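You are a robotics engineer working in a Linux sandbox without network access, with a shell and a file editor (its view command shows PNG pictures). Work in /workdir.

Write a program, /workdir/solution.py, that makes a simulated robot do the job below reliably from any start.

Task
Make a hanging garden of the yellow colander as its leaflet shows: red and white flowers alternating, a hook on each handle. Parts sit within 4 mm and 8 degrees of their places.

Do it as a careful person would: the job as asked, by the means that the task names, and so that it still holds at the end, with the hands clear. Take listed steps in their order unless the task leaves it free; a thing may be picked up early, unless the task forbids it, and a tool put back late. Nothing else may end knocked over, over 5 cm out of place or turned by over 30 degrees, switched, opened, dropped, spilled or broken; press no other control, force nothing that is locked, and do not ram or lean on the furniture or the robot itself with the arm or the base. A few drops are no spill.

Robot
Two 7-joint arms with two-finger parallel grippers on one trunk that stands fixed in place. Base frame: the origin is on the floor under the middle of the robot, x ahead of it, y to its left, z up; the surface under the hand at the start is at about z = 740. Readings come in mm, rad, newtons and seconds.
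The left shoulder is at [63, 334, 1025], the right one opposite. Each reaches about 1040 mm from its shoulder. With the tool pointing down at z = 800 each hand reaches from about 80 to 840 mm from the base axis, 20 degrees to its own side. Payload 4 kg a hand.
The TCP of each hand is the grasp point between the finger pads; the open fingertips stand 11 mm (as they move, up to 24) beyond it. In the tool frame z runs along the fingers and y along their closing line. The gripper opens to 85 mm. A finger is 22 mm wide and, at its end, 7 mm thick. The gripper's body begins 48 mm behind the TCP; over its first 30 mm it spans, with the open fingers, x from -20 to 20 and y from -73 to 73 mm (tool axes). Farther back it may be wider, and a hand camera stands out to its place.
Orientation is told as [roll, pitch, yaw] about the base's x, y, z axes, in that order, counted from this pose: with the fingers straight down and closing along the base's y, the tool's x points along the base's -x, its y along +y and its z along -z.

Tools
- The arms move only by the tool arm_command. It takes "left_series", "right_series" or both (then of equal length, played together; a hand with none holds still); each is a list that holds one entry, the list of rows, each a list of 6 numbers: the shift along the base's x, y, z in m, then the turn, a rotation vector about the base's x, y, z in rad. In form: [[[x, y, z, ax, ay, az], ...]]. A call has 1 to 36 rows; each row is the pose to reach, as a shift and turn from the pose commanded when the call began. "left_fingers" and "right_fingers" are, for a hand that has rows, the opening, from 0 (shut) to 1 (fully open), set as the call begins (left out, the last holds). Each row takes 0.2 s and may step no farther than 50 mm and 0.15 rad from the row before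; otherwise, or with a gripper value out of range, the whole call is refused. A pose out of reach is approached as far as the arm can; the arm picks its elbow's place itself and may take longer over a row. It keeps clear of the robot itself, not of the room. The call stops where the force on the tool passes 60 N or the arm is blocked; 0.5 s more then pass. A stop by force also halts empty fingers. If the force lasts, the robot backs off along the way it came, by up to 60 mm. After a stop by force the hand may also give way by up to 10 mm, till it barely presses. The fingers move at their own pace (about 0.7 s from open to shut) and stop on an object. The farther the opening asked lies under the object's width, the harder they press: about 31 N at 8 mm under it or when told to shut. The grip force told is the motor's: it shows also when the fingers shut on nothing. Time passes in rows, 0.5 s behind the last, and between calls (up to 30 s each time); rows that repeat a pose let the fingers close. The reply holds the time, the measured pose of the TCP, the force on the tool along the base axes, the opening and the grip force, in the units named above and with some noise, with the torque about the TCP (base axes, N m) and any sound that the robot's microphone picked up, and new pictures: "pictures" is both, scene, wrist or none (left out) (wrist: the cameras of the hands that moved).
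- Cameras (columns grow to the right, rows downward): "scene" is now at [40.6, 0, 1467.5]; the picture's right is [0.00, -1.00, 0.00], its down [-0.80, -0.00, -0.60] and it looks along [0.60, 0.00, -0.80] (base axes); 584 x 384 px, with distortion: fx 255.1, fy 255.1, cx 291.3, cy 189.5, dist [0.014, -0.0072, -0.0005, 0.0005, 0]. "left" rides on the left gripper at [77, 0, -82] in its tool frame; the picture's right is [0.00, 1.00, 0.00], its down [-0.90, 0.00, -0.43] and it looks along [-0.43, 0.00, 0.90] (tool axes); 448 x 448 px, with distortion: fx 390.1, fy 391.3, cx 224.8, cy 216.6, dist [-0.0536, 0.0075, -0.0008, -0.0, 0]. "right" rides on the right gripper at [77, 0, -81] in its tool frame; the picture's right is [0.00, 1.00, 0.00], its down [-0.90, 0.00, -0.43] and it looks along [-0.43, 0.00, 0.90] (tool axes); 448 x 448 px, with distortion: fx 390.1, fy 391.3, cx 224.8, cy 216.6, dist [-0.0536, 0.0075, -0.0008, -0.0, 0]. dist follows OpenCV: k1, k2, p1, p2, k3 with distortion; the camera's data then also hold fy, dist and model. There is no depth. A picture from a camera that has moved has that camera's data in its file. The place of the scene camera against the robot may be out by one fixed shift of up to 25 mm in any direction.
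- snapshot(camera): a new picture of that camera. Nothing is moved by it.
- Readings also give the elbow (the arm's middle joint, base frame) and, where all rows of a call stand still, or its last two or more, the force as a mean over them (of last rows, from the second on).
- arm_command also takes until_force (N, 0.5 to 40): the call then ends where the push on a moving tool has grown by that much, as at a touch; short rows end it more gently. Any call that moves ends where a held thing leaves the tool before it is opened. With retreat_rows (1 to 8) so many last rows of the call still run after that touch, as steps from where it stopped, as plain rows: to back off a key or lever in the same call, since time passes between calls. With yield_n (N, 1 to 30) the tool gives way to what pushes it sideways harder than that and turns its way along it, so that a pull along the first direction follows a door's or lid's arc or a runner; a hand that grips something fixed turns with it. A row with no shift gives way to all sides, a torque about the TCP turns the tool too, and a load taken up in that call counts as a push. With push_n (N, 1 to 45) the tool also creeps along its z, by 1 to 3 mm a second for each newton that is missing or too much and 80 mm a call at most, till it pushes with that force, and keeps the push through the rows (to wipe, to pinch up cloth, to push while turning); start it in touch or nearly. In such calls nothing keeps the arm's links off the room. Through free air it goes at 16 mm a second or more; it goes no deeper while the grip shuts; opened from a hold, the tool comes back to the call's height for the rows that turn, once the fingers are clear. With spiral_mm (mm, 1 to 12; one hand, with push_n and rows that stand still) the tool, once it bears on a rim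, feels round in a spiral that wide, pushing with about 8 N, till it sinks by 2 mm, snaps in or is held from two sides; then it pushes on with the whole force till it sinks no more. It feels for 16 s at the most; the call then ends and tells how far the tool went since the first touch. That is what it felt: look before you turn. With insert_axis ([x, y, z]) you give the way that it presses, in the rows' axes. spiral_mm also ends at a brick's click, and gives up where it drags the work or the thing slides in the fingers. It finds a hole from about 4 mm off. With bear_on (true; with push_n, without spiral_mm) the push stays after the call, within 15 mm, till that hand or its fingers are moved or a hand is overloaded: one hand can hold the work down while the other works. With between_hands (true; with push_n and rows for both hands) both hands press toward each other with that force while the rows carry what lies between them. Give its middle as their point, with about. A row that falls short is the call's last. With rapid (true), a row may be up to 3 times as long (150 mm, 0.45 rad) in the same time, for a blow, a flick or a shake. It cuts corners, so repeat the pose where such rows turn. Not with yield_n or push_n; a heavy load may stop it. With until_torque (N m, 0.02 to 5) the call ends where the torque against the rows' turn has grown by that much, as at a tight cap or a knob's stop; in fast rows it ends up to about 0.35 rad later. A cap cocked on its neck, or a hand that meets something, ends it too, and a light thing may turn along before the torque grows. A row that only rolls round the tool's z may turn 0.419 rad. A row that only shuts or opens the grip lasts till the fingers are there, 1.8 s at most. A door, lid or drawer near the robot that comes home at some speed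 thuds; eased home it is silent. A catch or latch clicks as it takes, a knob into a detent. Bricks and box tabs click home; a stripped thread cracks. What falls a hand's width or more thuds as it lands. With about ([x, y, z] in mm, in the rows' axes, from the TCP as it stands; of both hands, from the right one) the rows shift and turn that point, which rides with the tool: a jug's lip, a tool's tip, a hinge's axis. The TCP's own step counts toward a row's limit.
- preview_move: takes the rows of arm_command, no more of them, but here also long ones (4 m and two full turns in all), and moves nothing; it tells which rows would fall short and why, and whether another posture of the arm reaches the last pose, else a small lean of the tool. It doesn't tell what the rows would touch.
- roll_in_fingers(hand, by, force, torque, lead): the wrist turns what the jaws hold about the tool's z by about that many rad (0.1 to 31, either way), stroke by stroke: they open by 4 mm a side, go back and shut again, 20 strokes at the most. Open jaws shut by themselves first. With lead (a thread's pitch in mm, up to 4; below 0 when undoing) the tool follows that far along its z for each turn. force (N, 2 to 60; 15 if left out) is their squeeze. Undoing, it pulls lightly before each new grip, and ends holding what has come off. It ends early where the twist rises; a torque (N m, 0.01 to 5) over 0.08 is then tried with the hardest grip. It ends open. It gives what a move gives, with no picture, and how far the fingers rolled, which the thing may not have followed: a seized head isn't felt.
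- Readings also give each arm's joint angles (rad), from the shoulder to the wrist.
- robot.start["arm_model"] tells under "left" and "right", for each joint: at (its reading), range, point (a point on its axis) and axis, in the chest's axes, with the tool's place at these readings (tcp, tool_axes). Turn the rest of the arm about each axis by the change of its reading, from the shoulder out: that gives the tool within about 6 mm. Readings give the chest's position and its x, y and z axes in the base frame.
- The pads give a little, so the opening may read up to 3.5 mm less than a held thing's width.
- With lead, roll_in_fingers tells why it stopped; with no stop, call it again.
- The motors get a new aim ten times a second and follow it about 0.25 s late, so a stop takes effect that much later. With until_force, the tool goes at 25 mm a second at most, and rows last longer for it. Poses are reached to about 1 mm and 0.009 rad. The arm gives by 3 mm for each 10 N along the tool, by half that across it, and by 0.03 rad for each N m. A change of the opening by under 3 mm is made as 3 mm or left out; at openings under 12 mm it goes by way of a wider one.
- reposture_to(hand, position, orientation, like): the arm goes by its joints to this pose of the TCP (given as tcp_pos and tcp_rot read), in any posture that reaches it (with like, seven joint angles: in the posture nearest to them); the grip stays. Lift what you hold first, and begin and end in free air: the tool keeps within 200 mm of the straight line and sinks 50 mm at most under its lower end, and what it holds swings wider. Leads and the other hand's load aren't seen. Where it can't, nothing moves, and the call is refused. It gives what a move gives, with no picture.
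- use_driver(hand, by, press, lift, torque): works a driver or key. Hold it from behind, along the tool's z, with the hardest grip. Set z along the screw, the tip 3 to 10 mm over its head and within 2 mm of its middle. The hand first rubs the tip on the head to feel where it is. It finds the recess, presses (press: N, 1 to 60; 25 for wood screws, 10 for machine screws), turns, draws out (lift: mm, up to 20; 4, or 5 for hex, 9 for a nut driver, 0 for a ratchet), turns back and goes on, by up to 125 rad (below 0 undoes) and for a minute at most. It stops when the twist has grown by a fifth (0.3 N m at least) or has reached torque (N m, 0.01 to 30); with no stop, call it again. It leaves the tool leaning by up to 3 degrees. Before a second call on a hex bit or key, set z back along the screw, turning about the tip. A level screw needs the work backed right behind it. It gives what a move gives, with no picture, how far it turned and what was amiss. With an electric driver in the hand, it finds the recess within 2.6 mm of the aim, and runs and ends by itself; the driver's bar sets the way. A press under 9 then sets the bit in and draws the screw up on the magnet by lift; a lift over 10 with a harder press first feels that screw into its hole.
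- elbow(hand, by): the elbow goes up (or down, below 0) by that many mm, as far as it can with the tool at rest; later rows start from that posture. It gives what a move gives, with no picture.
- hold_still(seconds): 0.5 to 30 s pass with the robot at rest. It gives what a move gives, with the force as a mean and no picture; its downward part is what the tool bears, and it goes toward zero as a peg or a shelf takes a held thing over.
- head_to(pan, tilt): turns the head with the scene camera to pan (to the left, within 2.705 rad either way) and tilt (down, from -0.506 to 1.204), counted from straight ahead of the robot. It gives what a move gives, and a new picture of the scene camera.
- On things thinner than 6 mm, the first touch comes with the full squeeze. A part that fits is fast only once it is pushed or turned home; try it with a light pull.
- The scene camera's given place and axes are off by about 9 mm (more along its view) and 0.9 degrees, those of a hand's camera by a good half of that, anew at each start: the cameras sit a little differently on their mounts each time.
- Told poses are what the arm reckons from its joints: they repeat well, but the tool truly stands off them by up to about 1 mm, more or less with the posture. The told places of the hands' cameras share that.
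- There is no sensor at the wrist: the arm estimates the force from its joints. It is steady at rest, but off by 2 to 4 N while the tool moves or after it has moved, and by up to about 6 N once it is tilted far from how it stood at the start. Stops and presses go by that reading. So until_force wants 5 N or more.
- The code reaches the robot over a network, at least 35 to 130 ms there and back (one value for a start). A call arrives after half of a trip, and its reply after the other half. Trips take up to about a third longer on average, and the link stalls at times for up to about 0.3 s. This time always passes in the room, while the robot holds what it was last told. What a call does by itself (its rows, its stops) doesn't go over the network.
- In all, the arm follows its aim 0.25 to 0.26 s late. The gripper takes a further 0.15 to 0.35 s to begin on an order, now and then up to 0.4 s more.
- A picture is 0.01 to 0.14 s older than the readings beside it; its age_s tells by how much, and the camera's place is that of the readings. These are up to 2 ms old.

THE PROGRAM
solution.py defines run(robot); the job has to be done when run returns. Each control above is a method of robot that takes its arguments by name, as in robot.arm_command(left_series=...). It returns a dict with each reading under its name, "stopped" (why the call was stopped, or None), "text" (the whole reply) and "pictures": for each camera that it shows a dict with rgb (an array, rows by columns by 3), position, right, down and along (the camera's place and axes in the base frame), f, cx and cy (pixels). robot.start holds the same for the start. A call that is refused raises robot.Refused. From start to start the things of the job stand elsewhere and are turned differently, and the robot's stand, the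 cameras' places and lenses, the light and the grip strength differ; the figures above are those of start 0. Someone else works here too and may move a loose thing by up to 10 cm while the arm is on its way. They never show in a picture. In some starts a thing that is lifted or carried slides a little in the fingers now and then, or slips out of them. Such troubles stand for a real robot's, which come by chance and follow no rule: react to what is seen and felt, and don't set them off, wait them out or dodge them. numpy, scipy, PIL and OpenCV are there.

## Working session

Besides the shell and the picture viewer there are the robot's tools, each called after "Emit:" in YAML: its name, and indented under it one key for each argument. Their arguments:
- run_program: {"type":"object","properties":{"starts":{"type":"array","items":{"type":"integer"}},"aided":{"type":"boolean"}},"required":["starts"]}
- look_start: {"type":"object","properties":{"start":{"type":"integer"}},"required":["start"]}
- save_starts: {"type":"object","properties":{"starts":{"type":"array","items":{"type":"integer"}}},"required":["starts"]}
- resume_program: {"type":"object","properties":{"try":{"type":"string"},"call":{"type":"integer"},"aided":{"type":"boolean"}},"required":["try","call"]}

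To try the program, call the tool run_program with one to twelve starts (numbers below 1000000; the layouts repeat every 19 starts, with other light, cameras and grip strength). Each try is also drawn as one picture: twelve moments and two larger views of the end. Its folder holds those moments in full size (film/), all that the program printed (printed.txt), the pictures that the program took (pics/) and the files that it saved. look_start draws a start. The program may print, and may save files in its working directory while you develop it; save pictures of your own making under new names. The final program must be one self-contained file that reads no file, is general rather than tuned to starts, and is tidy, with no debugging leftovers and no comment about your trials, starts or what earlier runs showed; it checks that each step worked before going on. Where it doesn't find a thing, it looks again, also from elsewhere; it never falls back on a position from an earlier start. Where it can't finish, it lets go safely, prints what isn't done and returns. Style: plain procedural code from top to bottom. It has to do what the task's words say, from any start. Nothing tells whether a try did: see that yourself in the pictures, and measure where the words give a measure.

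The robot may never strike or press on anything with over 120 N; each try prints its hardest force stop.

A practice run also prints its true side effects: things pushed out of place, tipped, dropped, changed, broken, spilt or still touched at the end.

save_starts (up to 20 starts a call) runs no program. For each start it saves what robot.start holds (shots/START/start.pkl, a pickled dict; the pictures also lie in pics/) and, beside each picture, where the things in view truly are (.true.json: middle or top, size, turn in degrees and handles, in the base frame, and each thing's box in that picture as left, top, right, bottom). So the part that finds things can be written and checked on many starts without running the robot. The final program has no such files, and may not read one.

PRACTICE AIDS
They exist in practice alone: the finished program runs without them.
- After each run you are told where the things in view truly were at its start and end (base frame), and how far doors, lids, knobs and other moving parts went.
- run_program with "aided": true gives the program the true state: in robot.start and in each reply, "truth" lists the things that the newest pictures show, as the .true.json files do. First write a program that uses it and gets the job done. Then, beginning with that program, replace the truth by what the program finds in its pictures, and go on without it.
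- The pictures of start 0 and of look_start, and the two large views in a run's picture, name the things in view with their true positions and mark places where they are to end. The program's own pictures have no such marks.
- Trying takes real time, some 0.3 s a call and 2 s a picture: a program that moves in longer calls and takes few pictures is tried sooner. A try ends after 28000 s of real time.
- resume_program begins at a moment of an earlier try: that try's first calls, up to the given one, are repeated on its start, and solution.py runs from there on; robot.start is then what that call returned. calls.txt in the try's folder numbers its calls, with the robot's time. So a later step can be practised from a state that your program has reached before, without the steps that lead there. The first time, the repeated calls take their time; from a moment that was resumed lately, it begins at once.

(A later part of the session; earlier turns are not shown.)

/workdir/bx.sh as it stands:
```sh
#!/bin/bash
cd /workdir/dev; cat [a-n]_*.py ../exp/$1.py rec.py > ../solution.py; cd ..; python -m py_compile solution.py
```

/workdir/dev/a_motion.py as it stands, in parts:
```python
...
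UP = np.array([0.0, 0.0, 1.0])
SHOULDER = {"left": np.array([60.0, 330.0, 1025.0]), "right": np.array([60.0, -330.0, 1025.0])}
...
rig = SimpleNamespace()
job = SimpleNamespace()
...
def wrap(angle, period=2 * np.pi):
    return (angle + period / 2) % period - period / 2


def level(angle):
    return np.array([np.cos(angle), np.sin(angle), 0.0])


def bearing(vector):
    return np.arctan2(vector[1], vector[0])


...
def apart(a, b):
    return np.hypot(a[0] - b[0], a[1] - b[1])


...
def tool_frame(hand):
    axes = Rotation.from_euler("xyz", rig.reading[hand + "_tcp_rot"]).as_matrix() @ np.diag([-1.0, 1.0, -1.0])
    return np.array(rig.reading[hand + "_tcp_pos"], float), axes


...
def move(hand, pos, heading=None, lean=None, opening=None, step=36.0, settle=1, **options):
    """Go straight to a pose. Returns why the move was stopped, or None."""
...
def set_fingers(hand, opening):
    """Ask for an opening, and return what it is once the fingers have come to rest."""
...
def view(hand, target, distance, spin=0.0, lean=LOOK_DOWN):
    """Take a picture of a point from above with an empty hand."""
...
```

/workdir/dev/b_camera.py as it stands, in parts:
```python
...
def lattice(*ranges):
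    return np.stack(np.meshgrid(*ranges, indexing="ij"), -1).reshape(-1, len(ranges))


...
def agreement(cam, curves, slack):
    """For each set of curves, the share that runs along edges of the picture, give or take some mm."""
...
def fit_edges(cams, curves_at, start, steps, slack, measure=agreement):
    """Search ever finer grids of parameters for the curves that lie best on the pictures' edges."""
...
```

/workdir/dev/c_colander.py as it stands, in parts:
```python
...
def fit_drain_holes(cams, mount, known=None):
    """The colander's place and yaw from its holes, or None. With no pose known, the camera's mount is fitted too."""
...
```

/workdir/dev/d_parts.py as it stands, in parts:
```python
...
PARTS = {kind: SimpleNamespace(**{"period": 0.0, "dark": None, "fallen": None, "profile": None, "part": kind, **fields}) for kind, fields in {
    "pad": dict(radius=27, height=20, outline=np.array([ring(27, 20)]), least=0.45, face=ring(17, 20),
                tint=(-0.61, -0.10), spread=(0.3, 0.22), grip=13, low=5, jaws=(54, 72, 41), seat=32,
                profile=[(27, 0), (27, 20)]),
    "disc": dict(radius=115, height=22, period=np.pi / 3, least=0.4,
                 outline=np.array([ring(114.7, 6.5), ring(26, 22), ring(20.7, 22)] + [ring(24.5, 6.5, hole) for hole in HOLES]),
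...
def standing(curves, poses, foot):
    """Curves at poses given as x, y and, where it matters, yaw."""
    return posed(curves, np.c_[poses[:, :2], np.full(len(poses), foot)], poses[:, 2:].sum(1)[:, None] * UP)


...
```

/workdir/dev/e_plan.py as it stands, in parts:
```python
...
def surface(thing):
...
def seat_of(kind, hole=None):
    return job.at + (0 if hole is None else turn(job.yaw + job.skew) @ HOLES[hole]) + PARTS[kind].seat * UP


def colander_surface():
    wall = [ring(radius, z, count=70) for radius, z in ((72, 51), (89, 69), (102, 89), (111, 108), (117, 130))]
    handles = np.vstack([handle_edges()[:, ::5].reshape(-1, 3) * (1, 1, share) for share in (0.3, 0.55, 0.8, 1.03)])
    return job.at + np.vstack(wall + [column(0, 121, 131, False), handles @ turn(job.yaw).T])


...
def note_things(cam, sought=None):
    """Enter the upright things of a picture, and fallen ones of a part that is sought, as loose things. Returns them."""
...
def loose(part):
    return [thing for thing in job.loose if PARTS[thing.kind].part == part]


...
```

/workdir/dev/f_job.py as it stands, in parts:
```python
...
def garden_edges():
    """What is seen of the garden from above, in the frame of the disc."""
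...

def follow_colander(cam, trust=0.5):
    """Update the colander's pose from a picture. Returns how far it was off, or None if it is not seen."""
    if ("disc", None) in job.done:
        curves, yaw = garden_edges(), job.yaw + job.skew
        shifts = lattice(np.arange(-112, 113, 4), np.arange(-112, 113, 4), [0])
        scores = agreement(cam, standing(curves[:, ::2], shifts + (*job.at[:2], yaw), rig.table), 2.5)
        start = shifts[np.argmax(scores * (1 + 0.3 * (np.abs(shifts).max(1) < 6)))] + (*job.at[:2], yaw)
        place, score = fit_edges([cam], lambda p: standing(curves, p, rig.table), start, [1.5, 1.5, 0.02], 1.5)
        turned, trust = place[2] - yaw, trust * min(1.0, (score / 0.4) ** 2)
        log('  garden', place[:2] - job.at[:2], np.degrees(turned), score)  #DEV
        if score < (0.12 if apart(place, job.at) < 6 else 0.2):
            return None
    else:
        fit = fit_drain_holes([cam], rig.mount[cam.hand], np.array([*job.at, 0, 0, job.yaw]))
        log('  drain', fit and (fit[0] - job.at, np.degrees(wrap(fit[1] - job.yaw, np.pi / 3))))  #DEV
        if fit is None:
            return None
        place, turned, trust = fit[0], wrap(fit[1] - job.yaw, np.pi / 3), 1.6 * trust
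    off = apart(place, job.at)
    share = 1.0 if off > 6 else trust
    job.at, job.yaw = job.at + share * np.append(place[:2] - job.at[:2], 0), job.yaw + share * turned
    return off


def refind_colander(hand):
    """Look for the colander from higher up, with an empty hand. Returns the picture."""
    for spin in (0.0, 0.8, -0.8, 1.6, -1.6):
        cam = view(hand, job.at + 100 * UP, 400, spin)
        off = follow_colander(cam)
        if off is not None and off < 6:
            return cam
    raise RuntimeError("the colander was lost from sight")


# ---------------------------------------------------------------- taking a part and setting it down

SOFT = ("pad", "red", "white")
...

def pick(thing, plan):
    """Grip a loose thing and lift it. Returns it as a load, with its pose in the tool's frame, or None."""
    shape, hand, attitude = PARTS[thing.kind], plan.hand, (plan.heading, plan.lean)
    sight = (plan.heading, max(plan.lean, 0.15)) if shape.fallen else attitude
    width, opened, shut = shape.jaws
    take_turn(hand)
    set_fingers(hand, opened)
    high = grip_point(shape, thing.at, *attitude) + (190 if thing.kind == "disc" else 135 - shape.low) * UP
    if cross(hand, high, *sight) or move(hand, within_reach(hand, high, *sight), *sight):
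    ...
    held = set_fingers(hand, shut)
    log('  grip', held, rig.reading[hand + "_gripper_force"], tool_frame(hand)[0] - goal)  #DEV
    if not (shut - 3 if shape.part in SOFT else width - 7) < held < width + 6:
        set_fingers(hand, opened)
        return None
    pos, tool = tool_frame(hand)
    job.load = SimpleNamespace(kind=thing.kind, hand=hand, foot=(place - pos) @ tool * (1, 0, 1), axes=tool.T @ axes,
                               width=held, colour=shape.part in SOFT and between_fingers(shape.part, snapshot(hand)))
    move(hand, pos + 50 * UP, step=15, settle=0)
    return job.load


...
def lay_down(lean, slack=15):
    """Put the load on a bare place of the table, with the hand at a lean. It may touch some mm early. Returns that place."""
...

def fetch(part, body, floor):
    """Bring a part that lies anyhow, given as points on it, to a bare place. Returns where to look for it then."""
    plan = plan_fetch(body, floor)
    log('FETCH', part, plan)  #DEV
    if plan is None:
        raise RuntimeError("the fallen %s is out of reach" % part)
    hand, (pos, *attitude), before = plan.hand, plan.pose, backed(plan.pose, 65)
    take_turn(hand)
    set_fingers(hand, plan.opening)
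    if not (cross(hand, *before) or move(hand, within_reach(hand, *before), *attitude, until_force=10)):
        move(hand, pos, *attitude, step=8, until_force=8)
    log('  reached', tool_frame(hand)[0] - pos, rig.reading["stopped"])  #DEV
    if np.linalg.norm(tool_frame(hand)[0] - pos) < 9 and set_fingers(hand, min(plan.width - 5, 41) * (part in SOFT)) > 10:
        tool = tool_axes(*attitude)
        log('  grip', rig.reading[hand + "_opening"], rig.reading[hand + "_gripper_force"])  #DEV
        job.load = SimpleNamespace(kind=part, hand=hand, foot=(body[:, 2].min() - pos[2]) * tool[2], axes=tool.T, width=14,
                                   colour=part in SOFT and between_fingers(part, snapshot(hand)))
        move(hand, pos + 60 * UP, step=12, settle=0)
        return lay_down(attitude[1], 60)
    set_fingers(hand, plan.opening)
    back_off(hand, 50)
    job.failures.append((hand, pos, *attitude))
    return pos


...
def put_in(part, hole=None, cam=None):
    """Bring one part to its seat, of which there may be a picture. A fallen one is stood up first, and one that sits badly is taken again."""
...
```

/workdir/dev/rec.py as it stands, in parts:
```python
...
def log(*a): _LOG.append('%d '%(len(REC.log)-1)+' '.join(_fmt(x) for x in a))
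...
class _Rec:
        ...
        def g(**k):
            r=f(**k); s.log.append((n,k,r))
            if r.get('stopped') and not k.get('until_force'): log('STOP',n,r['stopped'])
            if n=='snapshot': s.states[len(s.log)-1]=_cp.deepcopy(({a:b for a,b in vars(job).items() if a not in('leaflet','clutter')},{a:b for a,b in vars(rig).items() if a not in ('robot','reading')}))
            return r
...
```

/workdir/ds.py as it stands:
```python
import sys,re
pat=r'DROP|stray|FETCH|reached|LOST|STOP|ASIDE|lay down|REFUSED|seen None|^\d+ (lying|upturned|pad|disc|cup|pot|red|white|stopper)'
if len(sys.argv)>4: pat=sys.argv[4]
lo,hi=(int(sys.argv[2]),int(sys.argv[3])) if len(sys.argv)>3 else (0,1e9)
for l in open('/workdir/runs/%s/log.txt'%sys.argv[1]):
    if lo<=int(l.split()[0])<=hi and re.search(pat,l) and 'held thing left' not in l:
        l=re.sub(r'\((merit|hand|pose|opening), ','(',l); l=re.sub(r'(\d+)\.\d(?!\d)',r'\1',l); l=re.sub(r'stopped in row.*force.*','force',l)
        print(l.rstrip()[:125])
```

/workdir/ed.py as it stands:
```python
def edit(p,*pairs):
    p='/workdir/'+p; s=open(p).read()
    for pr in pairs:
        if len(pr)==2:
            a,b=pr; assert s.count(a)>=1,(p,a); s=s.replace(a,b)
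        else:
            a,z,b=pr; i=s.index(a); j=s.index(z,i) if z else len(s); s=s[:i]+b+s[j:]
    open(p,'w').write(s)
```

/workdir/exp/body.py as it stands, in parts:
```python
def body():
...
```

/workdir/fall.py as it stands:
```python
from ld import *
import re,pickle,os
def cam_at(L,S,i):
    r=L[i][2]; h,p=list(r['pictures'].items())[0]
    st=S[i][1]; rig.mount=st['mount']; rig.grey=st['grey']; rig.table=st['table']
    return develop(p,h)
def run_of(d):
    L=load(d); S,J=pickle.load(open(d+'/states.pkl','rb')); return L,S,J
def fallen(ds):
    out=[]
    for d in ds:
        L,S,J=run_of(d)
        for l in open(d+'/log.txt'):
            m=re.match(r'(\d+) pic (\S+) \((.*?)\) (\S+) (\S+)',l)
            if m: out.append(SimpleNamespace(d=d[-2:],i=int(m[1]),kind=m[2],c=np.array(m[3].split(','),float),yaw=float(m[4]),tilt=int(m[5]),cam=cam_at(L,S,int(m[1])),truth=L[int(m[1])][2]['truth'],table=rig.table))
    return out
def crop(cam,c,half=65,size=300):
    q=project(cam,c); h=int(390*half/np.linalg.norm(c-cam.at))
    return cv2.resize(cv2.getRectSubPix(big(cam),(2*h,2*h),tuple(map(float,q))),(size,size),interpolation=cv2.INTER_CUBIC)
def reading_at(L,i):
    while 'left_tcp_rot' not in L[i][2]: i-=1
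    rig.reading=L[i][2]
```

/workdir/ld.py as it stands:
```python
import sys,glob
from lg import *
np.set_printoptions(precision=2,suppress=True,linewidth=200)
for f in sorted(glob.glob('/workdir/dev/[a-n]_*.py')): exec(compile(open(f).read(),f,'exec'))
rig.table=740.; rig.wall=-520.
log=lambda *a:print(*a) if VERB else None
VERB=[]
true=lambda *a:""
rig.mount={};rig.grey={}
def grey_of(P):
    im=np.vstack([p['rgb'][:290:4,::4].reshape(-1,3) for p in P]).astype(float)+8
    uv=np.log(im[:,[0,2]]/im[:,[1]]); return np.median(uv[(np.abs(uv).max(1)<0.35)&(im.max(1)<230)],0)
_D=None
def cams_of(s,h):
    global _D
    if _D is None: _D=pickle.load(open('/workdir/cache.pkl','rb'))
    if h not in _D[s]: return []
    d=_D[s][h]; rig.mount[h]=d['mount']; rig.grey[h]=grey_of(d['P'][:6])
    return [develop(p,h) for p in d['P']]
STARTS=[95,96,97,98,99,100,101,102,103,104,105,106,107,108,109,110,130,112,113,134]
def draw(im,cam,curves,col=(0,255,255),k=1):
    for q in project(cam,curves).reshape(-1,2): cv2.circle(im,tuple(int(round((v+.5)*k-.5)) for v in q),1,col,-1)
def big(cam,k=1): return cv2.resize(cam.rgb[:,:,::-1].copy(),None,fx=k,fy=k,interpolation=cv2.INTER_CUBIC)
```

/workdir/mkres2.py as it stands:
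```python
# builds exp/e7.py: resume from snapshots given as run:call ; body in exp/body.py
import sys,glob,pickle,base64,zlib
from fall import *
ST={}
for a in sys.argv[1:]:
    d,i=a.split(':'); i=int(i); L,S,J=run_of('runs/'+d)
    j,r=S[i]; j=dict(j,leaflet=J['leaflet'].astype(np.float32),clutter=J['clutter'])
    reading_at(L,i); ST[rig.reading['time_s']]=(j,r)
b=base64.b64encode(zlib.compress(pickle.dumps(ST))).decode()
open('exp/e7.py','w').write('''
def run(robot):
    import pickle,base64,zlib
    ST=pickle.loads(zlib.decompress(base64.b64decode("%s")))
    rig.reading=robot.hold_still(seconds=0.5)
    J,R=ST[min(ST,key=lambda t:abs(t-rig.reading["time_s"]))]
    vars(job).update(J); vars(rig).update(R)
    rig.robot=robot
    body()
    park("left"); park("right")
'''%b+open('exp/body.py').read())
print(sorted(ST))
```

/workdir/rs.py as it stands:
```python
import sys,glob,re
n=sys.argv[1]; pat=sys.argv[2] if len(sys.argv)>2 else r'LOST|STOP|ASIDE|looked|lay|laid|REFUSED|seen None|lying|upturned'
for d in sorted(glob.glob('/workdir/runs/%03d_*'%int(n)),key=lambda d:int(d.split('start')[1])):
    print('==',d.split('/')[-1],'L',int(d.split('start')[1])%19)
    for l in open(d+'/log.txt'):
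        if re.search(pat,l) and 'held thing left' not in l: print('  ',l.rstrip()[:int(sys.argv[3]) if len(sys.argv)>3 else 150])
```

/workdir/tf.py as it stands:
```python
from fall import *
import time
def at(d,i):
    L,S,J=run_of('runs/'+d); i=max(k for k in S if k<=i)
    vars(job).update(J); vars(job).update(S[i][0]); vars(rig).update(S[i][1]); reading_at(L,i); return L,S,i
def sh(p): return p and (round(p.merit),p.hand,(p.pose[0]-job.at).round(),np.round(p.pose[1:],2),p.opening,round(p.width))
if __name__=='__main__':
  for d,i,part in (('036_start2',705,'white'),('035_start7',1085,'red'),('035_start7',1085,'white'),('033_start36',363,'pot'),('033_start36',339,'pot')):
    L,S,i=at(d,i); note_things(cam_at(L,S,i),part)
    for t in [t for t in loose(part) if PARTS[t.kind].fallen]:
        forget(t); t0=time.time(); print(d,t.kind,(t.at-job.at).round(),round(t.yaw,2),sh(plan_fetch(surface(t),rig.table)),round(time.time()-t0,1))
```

```bash
cd /workdir; python rs.py 37 'LOST|STOP|ASIDE|lay down|REFUSED|seen None|lying|upturned|stray|FETCH|BLOCKED|flat hook' 130; echo; python ds.py 037_start59 0 9999 'garden|drain|disc|handle|hung' | awk '{printf "%s | ", $0} NR%3==0{print ""}' | cut -c1-200 | head -50
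```

```text
== 037_start49 L 11
== 037_start50 L 12
== 037_start51 L 13
   103   LOST pad 41.20
   351 REFUSED right ([505.9 -39.9 1002.7], 0.17, 0.60) (0.04, 0.18, 0.01, 2.00, -0.61, 1.24, 2.17) [0.8 0.3 0.0 1.9 0.6 0.6 -1.1] it
   640 REFUSED right ([648.3 -347.4 939.1], -0.00, 0.40) (-0.05, 0.74, 0.01, 2.38, 0.06, -1.27, -0.01) [-0.0 0.5 0.0 1.6 -0.0 0.6 0.0
== 037_start52 L 14
   543   LOST red 44.50
== 037_start53 L 15
   424   seen None
   591 REFUSED right ([473.0 -175.7 1008.5], -1.92, -1.80) (-0.24, 0.32, 0.01, 2.11, -1.20, 1.06, -0.85) [-0.4 1.0 0.0 2.2 -1.5 1.8 0
   609 REFUSED right ([449.8 -239.4 1040.3], -1.92, -0.10) (-0.41, 0.25, 0.05, 2.06, -1.04, 1.24, -0.89) [0.2 0.2 0.0 1.7 -0.1 1.2 -2
   704 REFUSED right ([395.2 -176.7 1006.7], -1.75, -1.80) (-0.31, 0.26, 0.01, 2.20, -1.06, 1.19, -0.73) [-0.5 1.0 0.0 2.3 -1.3 1.8 0
   721 REFUSED right ([382.8 -243.1 1041.6], -1.75, -0.10) (-0.49, 0.22, 0.04, 2.10, -0.90, 1.38, -0.77) [0.2 0.1 0.0 1.8 -0.1 1.2 -1
== 037_start55 L 17
== 037_start56 L 18
== 037_start57 L 0
== 037_start58 L 1
   83 ASIDE ((kind, cup), (at, [799.8 347.5 738.7]), (yaw, 0.00), (score, 0.75)) 25.99 ((merit, 51.50), (take_merit, 25.95), (hand, l
   96   lay down [690.0 220.0 825.8] 6.11 0.30
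   415   LOST white 44.30
   432   looked (right, 780.00, -311.70, 0.03, 0.44) ((white, [447.6 -294.1], 0.40), (lying white, [900.4 -373.6], 0.57))
   539 lying white 1 [900.4 -373.6] right [320.0 0.0] 0.55 0.55 24.69 1.99 833.30
   554   lay down [660.0 -470.0 772.0] 6.11 0.55
   565   looked (right, 660.00, -470.00, -0.23, 0.44) ((lying white, [667.1 -471.3], 0.54))
   565 lying white 1 [667.1 -471.3] right [-8.0 0.0] -0.15 1.23 25.82 19.94 883.20
   580   lay down [660.0 -470.0 789.3] 6.11 1.23
   592   looked (right, 660.00, -470.00, -0.23, 0.44) ((lying white, [645.8 -467.7], 0.52))
   592 lying white 1 [645.8 -467.7] right [350.0 0.0] 0.95 -0.43 25.89 15.21 938.90
   605   lay down [630.0 -470.0 801.2] 1.05 -0.43
== 037_start59 L 2
   209   LOST pot 46.40
   225   looked (left, 698.62, -151.70, -0.65, 0.44) ((pot, [343.5 -215.8], 0.58), (pot, [450.8 -267.5], 0.73), (pot, [394.3 -367.0],
   361 lying pot 3 [763.1 -169.8] left [319.0 0.0] 0.75 0.75 16.95 -6.95 606.50
   378   lay down [480.0 -107.0 777.2] 0.70 0.75
   379 REFUSED left ([480.0 -107.0 1004.3], 0.70, 0.75) (0.58, 0.91, -0.01, 0.82, -0.14, 0.67, 0.22) [1.1 0.9 0.0 0.9 0.7 1.6 -1.9] i
   389   looked (left, 480.00, -107.00, -0.81, 0.44) ((lying pot, [487.3 -101.1], 0.64))
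   389 lying pot 3 [487.3 -101.1] right [40.0 0.0] -0.15 1.17 25.60 20.08 664.50
   405   lay down [600.0 -77.0 785.6] 0.52 1.17
   430 REFUSED right ([425.0 109.6 1002.3], 0.35, 0.85) (0.17, 0.34, -0.27, 2.00, 0.46, -0.03, -0.32) [1.2 0.4 0.0 1.9 1.3 0.6 -1.9] 
   517   LOST white 43.60
== 037_start60 L 3
== 037_start61 L 4
   395   LOST white 42.90
   414   looked (right, 640, -250, 0.70, 0.44) ((white, [333.3 -63.6], 0.80), (lying white, [600.6 -10.2], 0.37))
   494 FETCH white ((merit, -6.97), (hand, right), (pose, ([604.4 -7.7 770.6], 2.79, 0.40)), (opening, 85.00), (width, 73.18))
   504   lay down [600.0 -92.0 770.6] 0.35 0.40
   507   lay down [570.0 -92.0 770.6] 0.87 0.40
   509   LOST white 41.00
   514   looked (right, 570.00, -92.00, 0.44, 0.44) ((lying white, [506.7 12.8], 0.37))
   514 FETCH white ((merit, -19.80), (hand, right), (pose, ([525.8 -11.8 765.3], 1.92, 0.60)), (opening, 72.00), (width, 54.94))
   523   lay down [540.0 -92.0 765.3] 0.52 0.60
   526   LOST white 40.70
   530   looked (right, 540.00, -92.00, 0.46, 0.44) ((lying white, [508.7 14.5], 0.40))
   530 FETCH white ((merit, -15.80), (hand, right), (pose, ([525.8 -11.9 765.3], 1.92, 0.60)), (opening, 62.00), (width, 46.83))
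   539   lay down [540.0 -92.0 765.3] 0.52 0.60
   542   LOST white 41.00
   548   looked (right, 430, -70, 0, 0.44) ((lying white, [509.7 14.8], 0.49))
   548 FETCH white ((merit, -15.78), (hand, right), (pose, ([527.0 -11.5 765.3], 1.92, 0.60)), (opening, 62.00), (width, 47.01))
   557   lay down [540.0 -92.0 765.3] 0.52 0.60
   560   LOST white 41.00
   564   looked (right, 540.00, -92.00, 0.46, 0.44) ((lying white, [510.9 15.7], 0.40))
   564 FETCH white ((merit, -15.80), (hand, right), (pose, ([527.0 -11.4 765.3], 1.92, 0.60)), (opening, 62.00), (width, 45.20))
   573   lay down [540.0 -92.0 765.3] 0.52 0.60
   576   LOST white 40.30
   586   looked (right, 760, -70, 0, 0.50) ((lying white, [512.7 14.6], 0.39))
   586 FETCH white ((merit, -14.06), (hand, right), (pose, ([527.8 -13.3 765.3], 1.92, 0.60)), (opening, 62.00), (width, 43.44))
   595   lay down [540.0 -92.0 765.3] 0.52 0.60
   598   LOST white 38.00
   602   looked (right, 540.00, -92.00, 0.46, 0.44) ((lying white, [511.7 16.4], 0.41))
   602 FETCH white ((merit, -15.95), (hand, right), (pose, ([527.1 -11.2 765.3], 1.92, 0.60)), (opening, 62.00), (width, 44.10))
   611   lay down [540.0 -92.0 765.3] 0.52 0.60
   614   LOST white 39.10
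   624   looked (right, 760, -70, 0, 0.50) ((lying white, [513.1 15.2], 0.39))
   624 FETCH white ((merit, -11.18), (hand, right), (pose, ([527.3 -13.3 765.3], 1.92, 0.60)), (opening, 52.00), (width, 40.00))
   633   lay down [540.0 -92.0 765.3] 0.52 0.60
   636   LOST white 35.30
   646   looked (right, 760, -70, 0, 0.50) ((lying white, [513.7 16.4], 0.36))
   646 FETCH white ((merit, -11.71), (hand, right), (pose, ([526.2 -13.1 765.3], 1.92, 0.60)), (opening, 52.00), (width, 37.55))
   655   lay down [540.0 -92.0 765.3] 0.52 0.60
   658   LOST white 32.30
   662   looked (right, 540.00, -92.00, 0.46, 0.44) ((lying white, [489.9 -13.9], 0.51))
   662 FETCH white ((merit, -16.77), (hand, right), (pose, ([519.1 -29.4 764.2], 2.62, 0.80)), (opening, 52.00), (width, 39.45))
   671   lay down [510.0 -92.0 764.2] 0.52 0.80
   682   looked (right, 510.00, -92.00, 0.49, 0.44) ((lying white, [538.3 -76.4], 0.50))
   682 lying white 3 [538.3 -76.4] right [29.0 0.0] -0.05 1.33 25.98 20.10 1315.10
   695   lay down [540.0 -92.0 789.9] 1.92 1.33

109 stock -647 ((red, [819 -427]), (white, [695 -474]), (pot, [848 -267]), (block, [734 -285]), (pot, [699 -152]), (white, [3 | 127   drain ([0 -0 -0], -0.01) | 130   drain None | 
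136   drain ([-0 0 -0], 0.01) | 136 disc None [499 370] left [10 313] 0.30 0.30 25.84 50.57 258.20 | 152   drain ([-2 -3 -0], -17.59) | 
156   disc in hand [-0 0 -0] -0.61 0.31 | 156   drain None | 182   garden [-0 -0] -0.35 0.20 | 
184   garden [-0 0] 0.16 0.30 | 192   garden [-0 0] 0.10 0.35 | 214   garden [0 -0] 0.09 0.48 | 
218   garden [0 0] 0.19 0.46 | 222   garden [0 -0] -0.10 0.49 | 244   garden [-1 -1] -0.10 0.27 | 
248   garden [-1 -0] -0.19 0.17 | 255   garden [-0 -0] 0.00 0.30 | 273   garden [1 -0] 0.09 0.20 | 
276   garden [-0 -0] -0.26 0.13 | 282   garden [0 -0] 0.00 0.21 | 299   garden [0 0] -0.16 0.26 | 
302   garden [-0 0] -0.10 0.21 | 308   garden [0 0] 0.00 0.27 | 325   garden [0 0] 0.35 0.27 | 
327   garden [-0 0] 0.35 0.19 | 333   garden [1 -1] -1.00 0.27 | 350   garden [-0 0] 0.28 0.28 | 
353   garden [0 0] 0.24 0.18 | 361   garden [0 0] 0.35 0.26 | 432   garden [0 0] 0.54 0.39 | 
435   garden [1 0] 0.35 0.39 | 442   garden [0 -0] 0.19 0.43 | 460   garden [-2 -0] 0.10 0.24 | 
462   garden [-1 -0] 0.24 0.16 | 468   garden [-0 -0] -0.10 0.26 | 487   garden [-0 -0] 0.00 0.24 | 
489   garden [-1 -0] -0.24 0.14 | 497   garden [-0 -0] -0.24 0.23 | 521   garden [-0 0] -0.24 0.46 | 
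525   garden [0 0] -0.09 0.47 | 529   garden [0 0] -0.10 0.48 | 550   garden [-0 -0] -0.10 0.33 | 
553   garden [-0 -0] -0.09 0.22 | 559   garden [0 -0] -0.26 0.28 | 580   garden [0 -0] -0.17 0.35 | 
582   garden [0 -0] 0.10 0.26 | 588   garden [0 -0] -0.26 0.30 | 607   garden [0 0] 0.19 0.34 | 
609   garden [0 0] -0.19 0.30 | 615   garden [-0 0] -0.10 0.31 | 632   garden [0 -0] -0.19 0.32 | 
636   garden [0 -0] -0.36 0.22 | 644   garden [0 0] -0.20 0.31 | 664   garden [-1 -0] 0.82 0.26 | 
667   garden [-1 -0] 0.59 0.18 | 674   garden [-0 0] 0.47 0.28 | 720   handle [-1 -0 0] 0.38 | 
724   handle [0 -3 0] 0.07 | 734   handle [-1 -5 0] 0.37 | 734   hung [0 -5 0] 0.55 | 
745   handle [-0 -2 0] 0.36 | 745   hung [-0 -1 0] 0.61 | 787   handle [2 6 0] 0.26 | 
794   garden [2 7] 0.35 0.43 | 796   garden [0 0] -0.16 0.41 | 803   handle [0 6 0] 0.39 | 
807   handle [-0 0 0] 0.48 | 819   handle [-0 0 0] 0.48 | 819   hung [0 -0 0] 0.54 | 
822   garden [-0 -7] -0.10 0.43 | 824   garden [0 -0] -0.21 0.42 | 830   handle [-2 -5 0] 0.32 | 
830   hung [0 5 0] 0.44 | 832   handle [0 3 0] 0.34 | 832   hung [-0 6 0] 0.52 | 
```

```bash
cd /workdir; python ds.py 037_start51 0 9999 . | grep -A9 -E '^[0-9]+ (cup|stopper)'; tail -12 runs/037_start51/log.txt | cut -c1-140
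```

```text
178 cup None [743 300] left [0 300] 0.30 0.30 25.91 50.60 301.80
184   seen ([-0 0 0], 0.80)
186   close [0 -0 0] 0.81
190   grip 49.20 31.30 [0 0 0]
195   held 0 False
195   garden [0 0] 0.19 0.37
197   held 0 False
197   garden [0 0] 0.00 0.38
199   down [-0 0 -0] None (-0.20, -0.40, 3.00)
203   garden [-0 0] -0.19 0.42
--
533 stopper None [843 270] left [340 300] 0.30 0.30 25.45 50.13 815.50
543   seen ([0 -0 0], 0.73)
545   close [-0 0 0] 0.59
549   grip 15.60 31.80 [0 0 0]
554   held 10 False
554   garden [-0 -0] -0.52 0.25
558   held 1865 False
558   garden [-1 -0] 0.50 0.18
562   down [0 -0 0] None (-0.40, 0.00, 4.10)
566   garden [-1 -1] 0.99 0.26
698   garden [3.0 2.4] 1.16 0.39
698   seated [2.7 -1.2 0.0] 0.00 0.67 0.42 
698   seated [3.0 0.5 0.0] 0.00 0.78 0.44 
698   seated [1.0 -0.1 0.0] 0.00 0.77 0.15 
698   seated [2.9 1.2 0.0] 0.00 0.71 0.45 
698   seated [1.4 0.9 0.0] 0.00 0.75 0.23 
698   seated [1.9 1.2 0.0] 0.00 0.76 0.33 
698   seated [1.9 1.7 0.0] 0.00 0.69 0.85 
704   handle [0.7 -1.6 0.0] 0.49 
704   hung [-0.0 1.0 0.0] 0.55 
710   handle [-3.1 0.1 0.0] 0.46 
710   hung [0.0 0.0 0.0] 0.56 
```

```bash
cd /workdir; python - <<'E'
import glob,re
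import numpy as np
for f in sorted(glob.glob('runs/0[23]*/log.txt')):
    last=''
    for l in open(f):
        m=re.match(r'(\d+) (lying |upturned )?(pad|disc|cup|pot|red|white|stopper|hook) ',l)
        if m: last=m[0]
        m=re.match(r'(\d+)\s+(drain|garden) \(?\[(\S+) ([^\s\]]+).*?\],? (\S+?)\)?( \S+)?$',l.strip())
        if m and (np.hypot(float(m[3]),float(m[4]))>12 or abs(float(m[5]))>4): print(f[5:-8],last,'|',l.strip())
E
python ds.py 037_start59 109 160 . | cut -c1-150; sed -n 55,140p dev/c_colander.py
```

```text
028_start2 625 hook  | 666   garden [-19.4 -2.7] 2.75 0.39
035_start5 378 cup  | 393   garden [-33.9 -50.5] 3.60 0.13
035_start5 378 cup  | 400   garden [-35.4 -48.4] 3.26 0.25
035_start5 865 pot  | 883   garden [42.2 48.2] -3.55 0.09
035_start5 865 pot  | 938   garden [-0.7 -1.2] 4.14 0.14
035_start5 938 pot  | 955   garden [-13.4 -28.5] -0.10 0.06
035_start5 938 pot  | 970   garden [-8.2 12.1] -0.86 0.08
035_start5 938 pot  | 973   garden [-3.6 -55.3] -2.28 0.04
035_start5 1042 pot  | 1058   garden [9.5 -22.1] 2.23 0.06
035_start5 1042 pot  | 1064   garden [13.2 7.0] 3.55 0.20
035_start5 1158 pot  | 1174   garden [18.5 42.4] 1.66 0.13
035_start5 1158 pot  | 1185   garden [17.8 43.1] 3.41 0.14
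035_start5 1158 pot  | 1187   garden [20.7 43.2] -1.31 0.11
035_start5 1217 pot  | 1251   garden [-41.6 -19.2] -0.54 0.05
035_start5 1217 pot  | 1256   garden [18.3 36.9] -1.56 0.12
035_start5 1217 pot  | 1260   garden [15.8 26.5] -1.50 0.07
036_start3 289 pot  | 394   garden [-4.8 10.3] -4.84 0.27
037_start59 136 disc  | 152   drain ([-2.9 -3.9 -0.9], -17.59)
109 stock -647 ((red, [819 -427]), (white, [695 -474]), (pot, [848 -267]), (block, [734 -285]), (pot, [699 -152]), (white, [3
109 pad None [826 525] left [10 340] 0.30 0.30 25.85 51.36 218.00
115   seen ([1 0 0], 0.79)
117   close [0 0 0] 0.77
121   grip 43.60 3.80 [0 -0 1]
127   held 19783 20122
127   drain ([0 -0 -0], -0.01)
130   held 19918 20122
130   drain None
132   down [-0 0 -0] None (0.30, 0.50, 2.60)
136   drain ([-0 0 -0], 0.01)
136   seated [0 -0 -0] -0.00 0.74 0.25
136 disc None [499 370] left [10 313] 0.30 0.30 25.84 50.57 258.20
142   seen ([-0 0 0], 0.71)
144   close [0 0 0] 0.55
148   grip 51.70 21.10 [0 -0 -0]
152   held 86 False
152   drain ([-2 -3 -0], -17.59)
156   held 98 False
156   disc in hand [-0 0 -0] -0.61 0.31
156   drain None
160   down [0 0 -0] force
def match_holes(cam, dots, pose):
    """Pair drain holes with dark dots, from a rough pose of the colander on."""
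    def pixels_at(p):
        return project(cam, drain_holes() @ Rotation.from_euler("xyz", p[3:]).as_matrix().T + p[:3])

    for limit in (7.0, 4.0, 2.5, 1.5):
        gaps, closest = cKDTree(dots).query(pixels_at(pose))
        good = gaps < limit
        if good.sum() >= 8:
            pose = least_squares(lambda p: (pixels_at(p)[good] - dots[closest[good]]).ravel(), pose,
                                 loss="soft_l1", x_scale="jac").x
    return drain_holes()[good], dots[closest[good]], pose


def fit_drain_holes(cams, mount, known=None):
    """The colander's place and yaw from its holes, or None. With no pose known, the camera's mount is fitted too."""
    free, pairs, start = known is None, [], None
    for cam in cams:
        dots = dark_dots(cam)
        if len(dots) < (50 if free else 10):
            continue
        pose = vote_for_colander(cam, dots, drain_holes(), np.arange(-24, 25, 8) if free else [0])
        pose[5] = pose[5] if start is None else start[3] + wrap(pose[5] - start[3], np.pi / 3)
        holes, seen, fitted = max((match_holes(cam, dots, rough) for rough in ([pose] if free else [known, pose])),
                                  key=lambda match: len(match[0]))
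        if len(holes) >= max(50 if free else 10, 0.4 * len(dots)):
            pairs.append((cam.picture, holes, seen))
            start = (pose if free else fitted)[[0, 1, 2, 5]] if start is None else start
    if len(pairs) < (4 if free else 1):
        return None

    def misses(p):
        """The misses in pixels, and the errors of the mount and of the arm's pose in each picture by their usual sizes."""
        errors = p[4:].reshape(-1, 6)
        mounts = errors[0] + errors[1:] if free else [mount]
        return np.concatenate([(project(camera_of(picture, error), points @ turn(p[3]).T + p[:3]) - dots).ravel()
                               for (picture, points, dots), error in zip(pairs, mounts)]
                              + [np.ravel(errors[:1] * np.repeat([0.04, 30], 3)), np.ravel(errors[1:] * np.repeat([0.4, 150], 3)),
                                 [0 if free else 2 * (p[2] - rig.table)]])

    fit = least_squares(misses, np.append(start, np.zeros(6 * (len(pairs) + 1) * free)), x_scale="jac")
    return (fit.x[:3], fit.x[3], fit.x[4:10]) if fit.fun.std() < 1.5 and np.abs(fit.x[10:]).max(initial=0) < 4 else None


def calibrate(hand):
    """Measure a hand camera's mount and grey on the colander. Returns the colander's place, yaw and pictures."""
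    for _ in range(4):
        park("left")
        park("right")
        middle = spot_colander() + 30 * UP
        side = np.sign(SHOULDER[hand][1])
        cams = [view(hand, middle, distance, side * spin, lean) for distance, spin, lean in
                ((400, 0, 0.44), (290, -1.4, 0.44), (270, -0.5, 0.05), (290, 0, 0.8), (270, 0.6, 0.1), (290, 1.5, 0.44))]
        fit = fit_drain_holes(cams, np.zeros(6))
        if fit:
            colours = np.vstack([cam.rgb[:290:4, ::4].reshape(-1, 3) for cam in cams]) + 8.0
            tints = np.log(colours[:, [0, 2]] / colours[:, [1]])
            rig.grey[hand] = np.median(tints[(np.abs(tints).max(1) < 0.35) & (colours.max(1) < 230)], 0)
            rig.mount[hand] = fit[2]
            return fit[0], fit[1], [develop(cam.picture, hand) for cam in cams]
    raise RuntimeError("the colander could not be measured")


def handle_edges():
    """Both edges of the bar and the legs of each handle, as seen from above."""
    curves = []
    for leg in ([(140.4, 24), (139, 29.5), (135.5, 34), (130, 38), (124, 40.3), (119, 41.7)],
                [(132.8, 23), (132, 25.5), (130.2, 28), (126.5, 31.3), (123, 33.3), (120, 34.7)]):
        bend = np.c_[lines(np.array(leg), 5).reshape(-1, 2)[:24], np.full(24, 126.0)]
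        curves += [bend, bend * (1, -1, 1), lines(bend[:1] * [(1, 1, 1), (1, -1, 1)], 24)[0]]
    return np.vstack([curves, curves @ turn(np.pi).T])


def measure_colander():
    """Calibrate both hands, and find the table's height and the colander with its handles."""
    first = calibrate("right")[0]
    place, yaw, cams = calibrate("left")
    rig.table = (first[2] + place[2]) / 2
    poses = np.array([(*place[:2], yaw + k * np.pi / 3) for k in range(3)])
    scores = sum(agreement(cam, standing(handle_edges(), poses, rig.table), 1.5) for cam in cams)
    job.at, job.yaw = np.array([*place[:2], rig.table]), poses[scores.argmax(), 2]
    log('colander', job.at, np.degrees(job.yaw), scores)  #DEV
```

```bash
cd /workdir; grep -E "^(49[4-9]|5[0-4][0-9]|6[4-9][0-9]) " runs/037_start61/log.txt | grep -E "grip|laid|reached|STOP|held" | cut -c1-170; grep -h "  grip 4" runs/037_start5[0-3]/log.txt | awk '{print $3,$4}' | sort | uniq -c | sort -k2 | awk '{printf "%s:%s ", $2,$3}'
```

```text
500   reached [0.2 0.6 -0.3] None
502   grip 43.30 5.80
506 STOP reposture_to stopped (right hand): the held thing left the tool; the commanded pose is now the measured one
507   held 4152 6234 
507   laid [-30.3 32.2 286.5] stopped (right hand): the held thing left the tool; the commanded pose is now the measured one
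509   held 0 6234 
519   reached [-0.4 -0.5 -0.0] None
521   grip 40.70 0.00
526   held 0 1829 
535   reached [0.8 -0.2 0.1] None
537   grip 41.00 0.00
542   held 0 1812 
651   reached [-0.1 0.2 -0.3] None
653   grip 32.70 0.80
655 STOP arm_command stopped in row 5 (right hand): the held thing left the tool; the commanded pose is now the measured one
658   held 0 1194 
667   reached [-0.4 -0.3 0.3] None
669   grip 35.00 0.80
674   held 2659 2960 
676   laid [-0.1 0.0 -0.5] None
693   grip 41.40 1.80 [0.5 0.3 -0.3]
41.60:4.60 42.40:4.40 42.80:3.40 42.80:4.60 42.80:4.90 43.20:1.70 43.60:1.90 43.60:2.00 43.70:1.20 43.70:1.60 43.90:1.80 44.30:1.00 44.30:1.60 44.40:0.90 44.40:1.40 44.40:1.70 44.50:0.70 44.50:0.80 44.50:0.90 44.50:1.10 44.50:1.30 44.60:1.20 44.60:1.40 44.80:1.20 44.80:1.30 44.90:1.40 48.00:18.40 49.20:31.30 49.70:35.00 
```

```bash
cd /workdir; head -3 runs/037_start59/log.txt | cut -c1-200; python ds.py 037_start59 156 182 . | cut -c1-150; python - <<'E'
from fall import *
L,S,J=run_of('runs/037_start59')
print([(k,S[k][0].get('at'),round(float(np.degrees(S[k][0].get('yaw',0))),1)) for k in sorted(S) if 120<k<185])
ims=[cv2.resize(big(cam_at(L,S,k)),(340,340)) for k in (136,152,156,sorted(k for k in S if k>160)[0])]
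cv2.imwrite('v/a.png',np.hstack(ims))
E
```

```text
79 colander [512.1 144.9 739.3] 5.13 [2.1 -0.1 -0.1]
109 stock -647 ((red, [819.0 -427.0]), (white, [695.0 -474.0]), (pot, [848.0 -267.0]), (block, [734.0 -285.0]), (pot, [699.0 -152.0]), (white, [352.0 -61.0]), (pot, [344.0 -216.0]), (white, [654.0 -33
109 pad None [826.3 525.6] left [10.0 340.0] 0.30 0.30 25.85 51.36 218.00
156   held 98 False
156   disc in hand [-0 0 -0] -0.61 0.31
156   drain None
160   down [0 0 -0] force
164   seated [-0 0 0] -0.33 0.57 0.26
164 cup None [889 318] left [310 340] 0.72 0.72 24.28 46.41 296.70
171   seen ([-2 0 0], 0.76)
173   close [0 0 0] 0.74
177   grip 49.90 21.60 [-0 0 -0]
182   held 0 False
182   garden [-0 -0] -0.35 0.20
[(122, array([512.09, 144.95, 739.29]), 5.1), (127, array([512.09, 144.95, 739.29]), 5.1), (130, array([512.09, 144.72, 739.29]), 5.1), (136, array([512.09, 144.72, 739.29]), 5.1), (142, array([511.94, 145.11, 739.29]), 5.1), (144, array([511.94, 145.11, 739.29]), 5.1), (152, array([511.94, 145.11, 739.29]), 5.1), (156, array([509.6 , 141.99, 739.29]), -8.9), (164, array([509.6 , 141.99, 739.29]), -8.9), (171, array([509.6 , 141.99, 739.29]), -8.9), (173, array([509.6 , 141.99, 739.29]), -8.9), (182, array([509.6 , 141.99, 739.29]), -8.9), (184, array([509.56, 141.94, 739.29]), -9.0)]
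```

View /workdir/v/a.png

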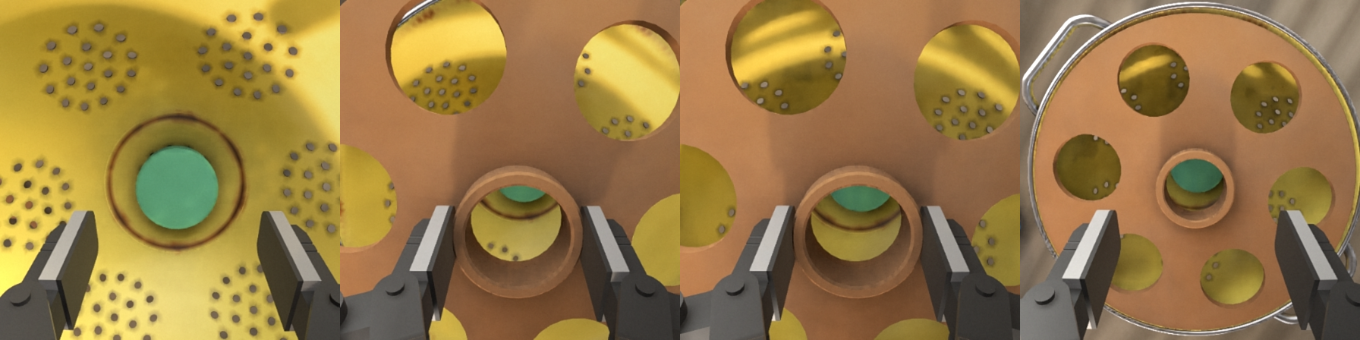

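```bash
cd /workdir; python - <<'E'
import glob,re,collections
tot=collections.Counter(); lost=collections.Counter(); rows=[]
for f in sorted(glob.glob('runs/0[23]*/log.txt')):
    if f[5:8] in('035','036'): continue
    kind=None; g=None
    for l in open(f):
        m=re.match(r'(\d+) (lying |upturned )?(pad|disc|cup|pot|red|white|stopper|FETCH) ',l)
        if m: kind=(m[2] or '')+m[3].replace('red','flower').replace('white','flower')
        m=re.match(r'\d+\s+grip (\S+) (\S+)',l)
        if m and kind: tot[kind]+=1; g=[f[5:-8],kind,float(m[1]),float(m[2]),0]; rows.append(g)
        if 'LOST' in l and 'hook' not in l and g: lost[kind]+=1; g[4]=1
for k in tot: print(k,tot[k],lost[k])
import numpy as np
F=np.array([r[2:] for r in rows if r[1]=='flower'])
for lo,hi in ((0,0.8),(0.8,1.1),(1.1,1.4),(1.4,1.7),(1.7,2.2),(2.2,20)):
    m=(F[:,1]>=lo)&(F[:,1]<hi); print(lo,hi,m.sum(),F[m,2].sum())
E
```

```text
pad 64 5
disc 55 1
cup 55 3
pot 318 12
lying pot 19 0
flower 299 10
stopper 49 2
lying flower 20 0
lying cup 2 0
FETCH 10 9
0 0.8 34 2.0
0.8 1.1 68 2.0
1.1 1.4 86 3.0
1.4 1.7 66 3.0
1.7 2.2 41 0.0
2.2 20 4 0.0
```

```bash
cd /workdir; python - <<'E'
from ed import edit
edit('dev/f_job.py',
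('''def follow_colander(cam, trust=0.5):''','''# ---------------------------------------------------------------- taking a part''','''def follow_colander(cam, trust=0.5):
    """Update the colander's pose from a picture. Returns how far it was off, or None if it is not seen."""
    if ("disc", None) in job.done:
        curves, yaw = garden_edges(), job.yaw + job.skew
        shifts = lattice(np.arange(-112, 113, 4), np.arange(-112, 113, 4), [0])
        scores = agreement(cam, standing(curves[:, ::2], shifts + (*job.at[:2], yaw), rig.table), 2.5)
        start = shifts[np.argmax(scores * (1 + 0.3 * (np.abs(shifts).max(1) < 6)))] + (*job.at[:2], yaw)
        place, score = fit_edges([cam], lambda p: standing(curves, p, rig.table), start, [1.5, 1.5, 0.02], 1.5)
        turned, trust = place[2] - yaw, trust * min(1.0, (score / 0.4) ** 2)
        log('  garden', place[:2] - job.at[:2], np.degrees(turned), score)  #DEV
    else:
        fit = fit_drain_holes([cam], rig.mount[cam.hand], np.array([*job.at, 0, 0, job.yaw]))
        log('  drain', fit and (fit[0] - job.at, np.degrees(wrap(fit[1] - job.yaw, np.pi / 3))))  #DEV
        if fit is None:
            return None
        place, turned, trust, score = fit[0], wrap(fit[1] - job.yaw, np.pi / 3), 1.6 * trust, 1.0
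    off = max(apart(place, job.at), 100 * abs(turned))
    if score < (0.12 if off < 6 else 0.2):
        return None
    share = trust if off < 6 else 1.0
    job.at, job.yaw = job.at + share * np.append(place[:2] - job.at[:2], 0), job.yaw + share * turned
    return off


def refind_colander(hand):
    """Look for the colander from higher up, with an empty hand. Returns the picture."""
    for spin in (0.0, 0.8, -0.8, 1.6, -1.6):
        cam = view(hand, job.at + 100 * UP, 400, spin)
        off = follow_colander(cam)
        if off is not None and off < 6:
            return cam
    raise RuntimeError("the colander was lost from sight")


'''),
('''    move(hand, pos + 50 * UP, step=15, settle=0)
    return job.load
''','''    lift(hand, surface(thing))
    return job.load
'''),
('def pick(thing, plan):','''def lift(hand, body):
    """Lift a thing, given as points on it, and bring it out from under the colander's rim if it reaches there."""
    away = level(bearing(body.mean(0) - job.at))
    overlap = (colander_surface() @ away).max() + 6 - (body @ away).min() if body[:, 2].min() < rig.table + 10 else 0
    move(hand, tool_frame(hand)[0] + 50 * UP + max(overlap, 0) * away, step=15, settle=0)


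def pick(thing, plan):'''),
('def fetch(part, body, floor):','''def pinch(hand, opening):
    """Close the fingers from an opening on, step by step, till they press lightly. False if they meet nothing."""
    for asked in np.arange(opening, 13, -3.2):
        set_fingers(hand, asked)
        if rig.reading[hand + "_gripper_force"] > 1.5:
            return True
    return False


def fetch(part, body, floor):'''),
('''    if np.linalg.norm(tool_frame(hand)[0] - pos) < 9 and set_fingers(hand, min(plan.width - 5, 41) * (part in SOFT)) > 10:
''','''    arrived = np.linalg.norm(tool_frame(hand)[0] - pos) < 9
    if arrived and (pinch(hand, min(plan.width - 3, 45)) if part in SOFT else set_fingers(hand, 0) > 10):
'''),
('''        move(hand, pos + 60 * UP, step=12, settle=0)
        return lay_down(attitude[1], 60)''','''        lift(hand, body)
        return lay_down(attitude[1], 60)'''))
E
python - <<'E'
from tf import *
L,S,i=at('037_start61',414); 
ims=[]
for k in (414,502+1,514,521+1):
    k=max(j for j in S if j<=k); L,S,i=at('037_start61',k); c=cam_at(L,S,k); im=big(c)
    if k in(414,514):
        note_things(c,'white')
        for t in loose('white'):
            if PARTS[t.kind].fallen: draw(im,c,surface(t)[::7])
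    ims.append(cv2.resize(im,(360,360)))
cv2.imwrite('v/a.png',np.hstack(ims))
E
python ds.py 037_start61 414 495 'white|looked' | cut -c1-120 | head
```

```text
414   looked (right, 640, -250, 0.70, 0.44) ((white, [333 -63], 0.80), (lying white, [600 -10], 0.37))
414 white 5 [333 -63] right [40 30] 0.30 0.30 25.84 45.03 672.70
494 FETCH white ((-6.97), (right), (([604 -7 770], 2.79, 0.40)), (85.00), (width, 73.18))
```

View /workdir/v/a.png

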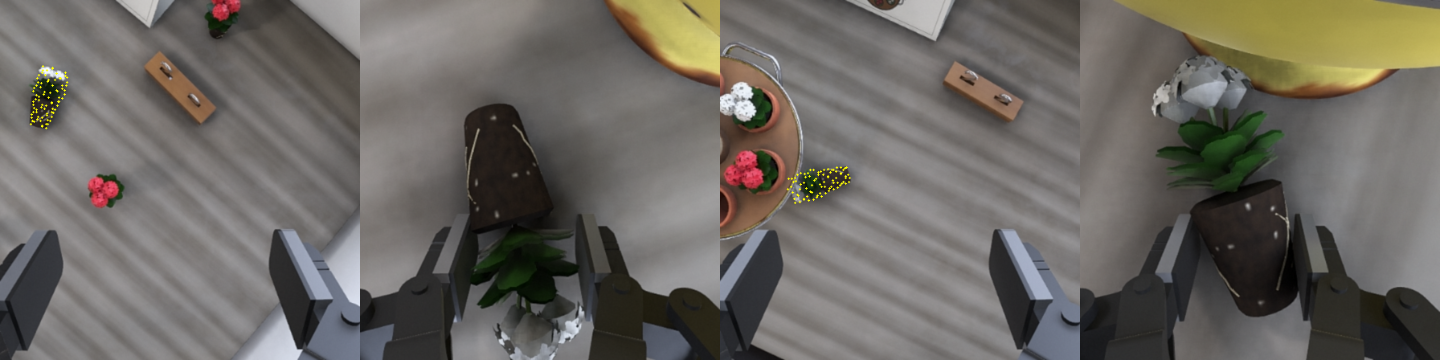

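```bash
cd /workdir; cat > exp/body.py <<'E'

def body():
    job.failures=[]; job.load=None
    holes = sorted(range(6), key=lambda hole: -apart(seat_of("pot", hole), SHOULDER["right"]))
    steps=[(k,None) for k in ("pad","disc","cup")]+[("pot",h) for h in holes]+[(("red","white")[h%2],h) for h in holes]+[("stopper",None)]
    if rig.reading["time_s"]<262 and ("pad",None) not in job.done: job.done.append(("pad",None))
    for s in [s for s in steps if s not in job.done][:1]:
        put_in(*s); print("done",s)
E
python mkres2.py 037_start61:514 037_start59:136 034_start42:427 033_start27:604; ./bx.sh e7
```

```text
[258.2, 736.0, 836.1, 963.7]
```

Emit:
resume_program:
  try: "037_start59"
  call: 136

```text
start 59: the program ran to its end; ended at 303 s after 31 calls; force stops 0; side effects: none; picture: runs/038_start59/film.png
truly, at the start (base frame, mm): yellow colander middle [566.0, 83.0, 805.0], turned 4.0 degrees; blue cup stopper middle [671.0, 316.0, 756.0], turned -89.0 degrees; cork pot disc middle [499.0, 370.0, 751.0], turned 2.0 degrees; clay watering cup middle [888.0, 319.0, 780.0], turned -108.0 degrees; round drain pad middle [827.0, 526.0, 750.0], turned -179.0 degrees; white flower plug middle [654.0, -339.0, 788.0], turned 137.0 degrees; red flower plug middle [548.0, -366.0, 788.0], turned -162.0 degrees; little clay pot middle [600.0, -166.0, 767.0], turned -17.0 degrees; white flower plug middle [353.0, -61.0, 788.0], turned -79.0 degrees; little clay pot middle [345.0, -216.0, 767.0], turned -48.0 degrees; red flower plug middle [820.0, -426.0, 788.0], turned -103.0 degrees; little clay pot middle [451.0, -268.0, 767.0], turned -153.0 degrees; large steel hook middle [731.0, -251.0, 770.0], turned -81.0 degrees; little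 clay pot middle [699.0, -151.0, 767.0], turned -114.0 degrees; red flower plug middle [594.0, -257.0, 788.0], turned 113.0 degrees; little clay pot middle [847.0, -266.0, 767.0], turned 129.0 degrees
truly, at the end (base frame, mm): yellow colander middle [512.0, 145.0, 805.0], turned 5.0 degrees; blue cup stopper middle [671.0, 316.0, 756.0], turned -89.0 degrees; cork pot disc middle [512.0, 145.0, 875.0], turned -55.0 degrees; clay watering cup middle [888.0, 319.0, 780.0], turned -108.0 degrees; round drain pad middle [512.0, 145.0, 782.0], turned 152.0 degrees; white flower plug middle [654.0, -339.0, 788.0], turned 137.0 degrees; red flower plug middle [548.0, -366.0, 788.0], turned -162.0 degrees; little clay pot middle [600.0, -166.0, 767.0], turned -17.0 degrees; white flower plug middle [353.0, -61.0, 788.0], turned -79.0 degrees; little clay pot middle [345.0, -216.0, 767.0], turned -48.0 degrees; red flower plug middle [820.0, -426.0, 788.0], turned -103.0 degrees; little clay pot middle [451.0, -268.0, 767.0], turned -153.0 degrees; large steel hook middle [731.0, -251.0, 770.0], turned -81.0 degrees; little clay pot middle [699.0, -151.0, 767.0], turned -114.0 degrees; red flower plug middle [594.0, -257.0, 788.0], turned 113.0 degrees; little clay pot middle [847.0, -266.0, 767.0], turned 129.0 degrees
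done ('disc', None)
```

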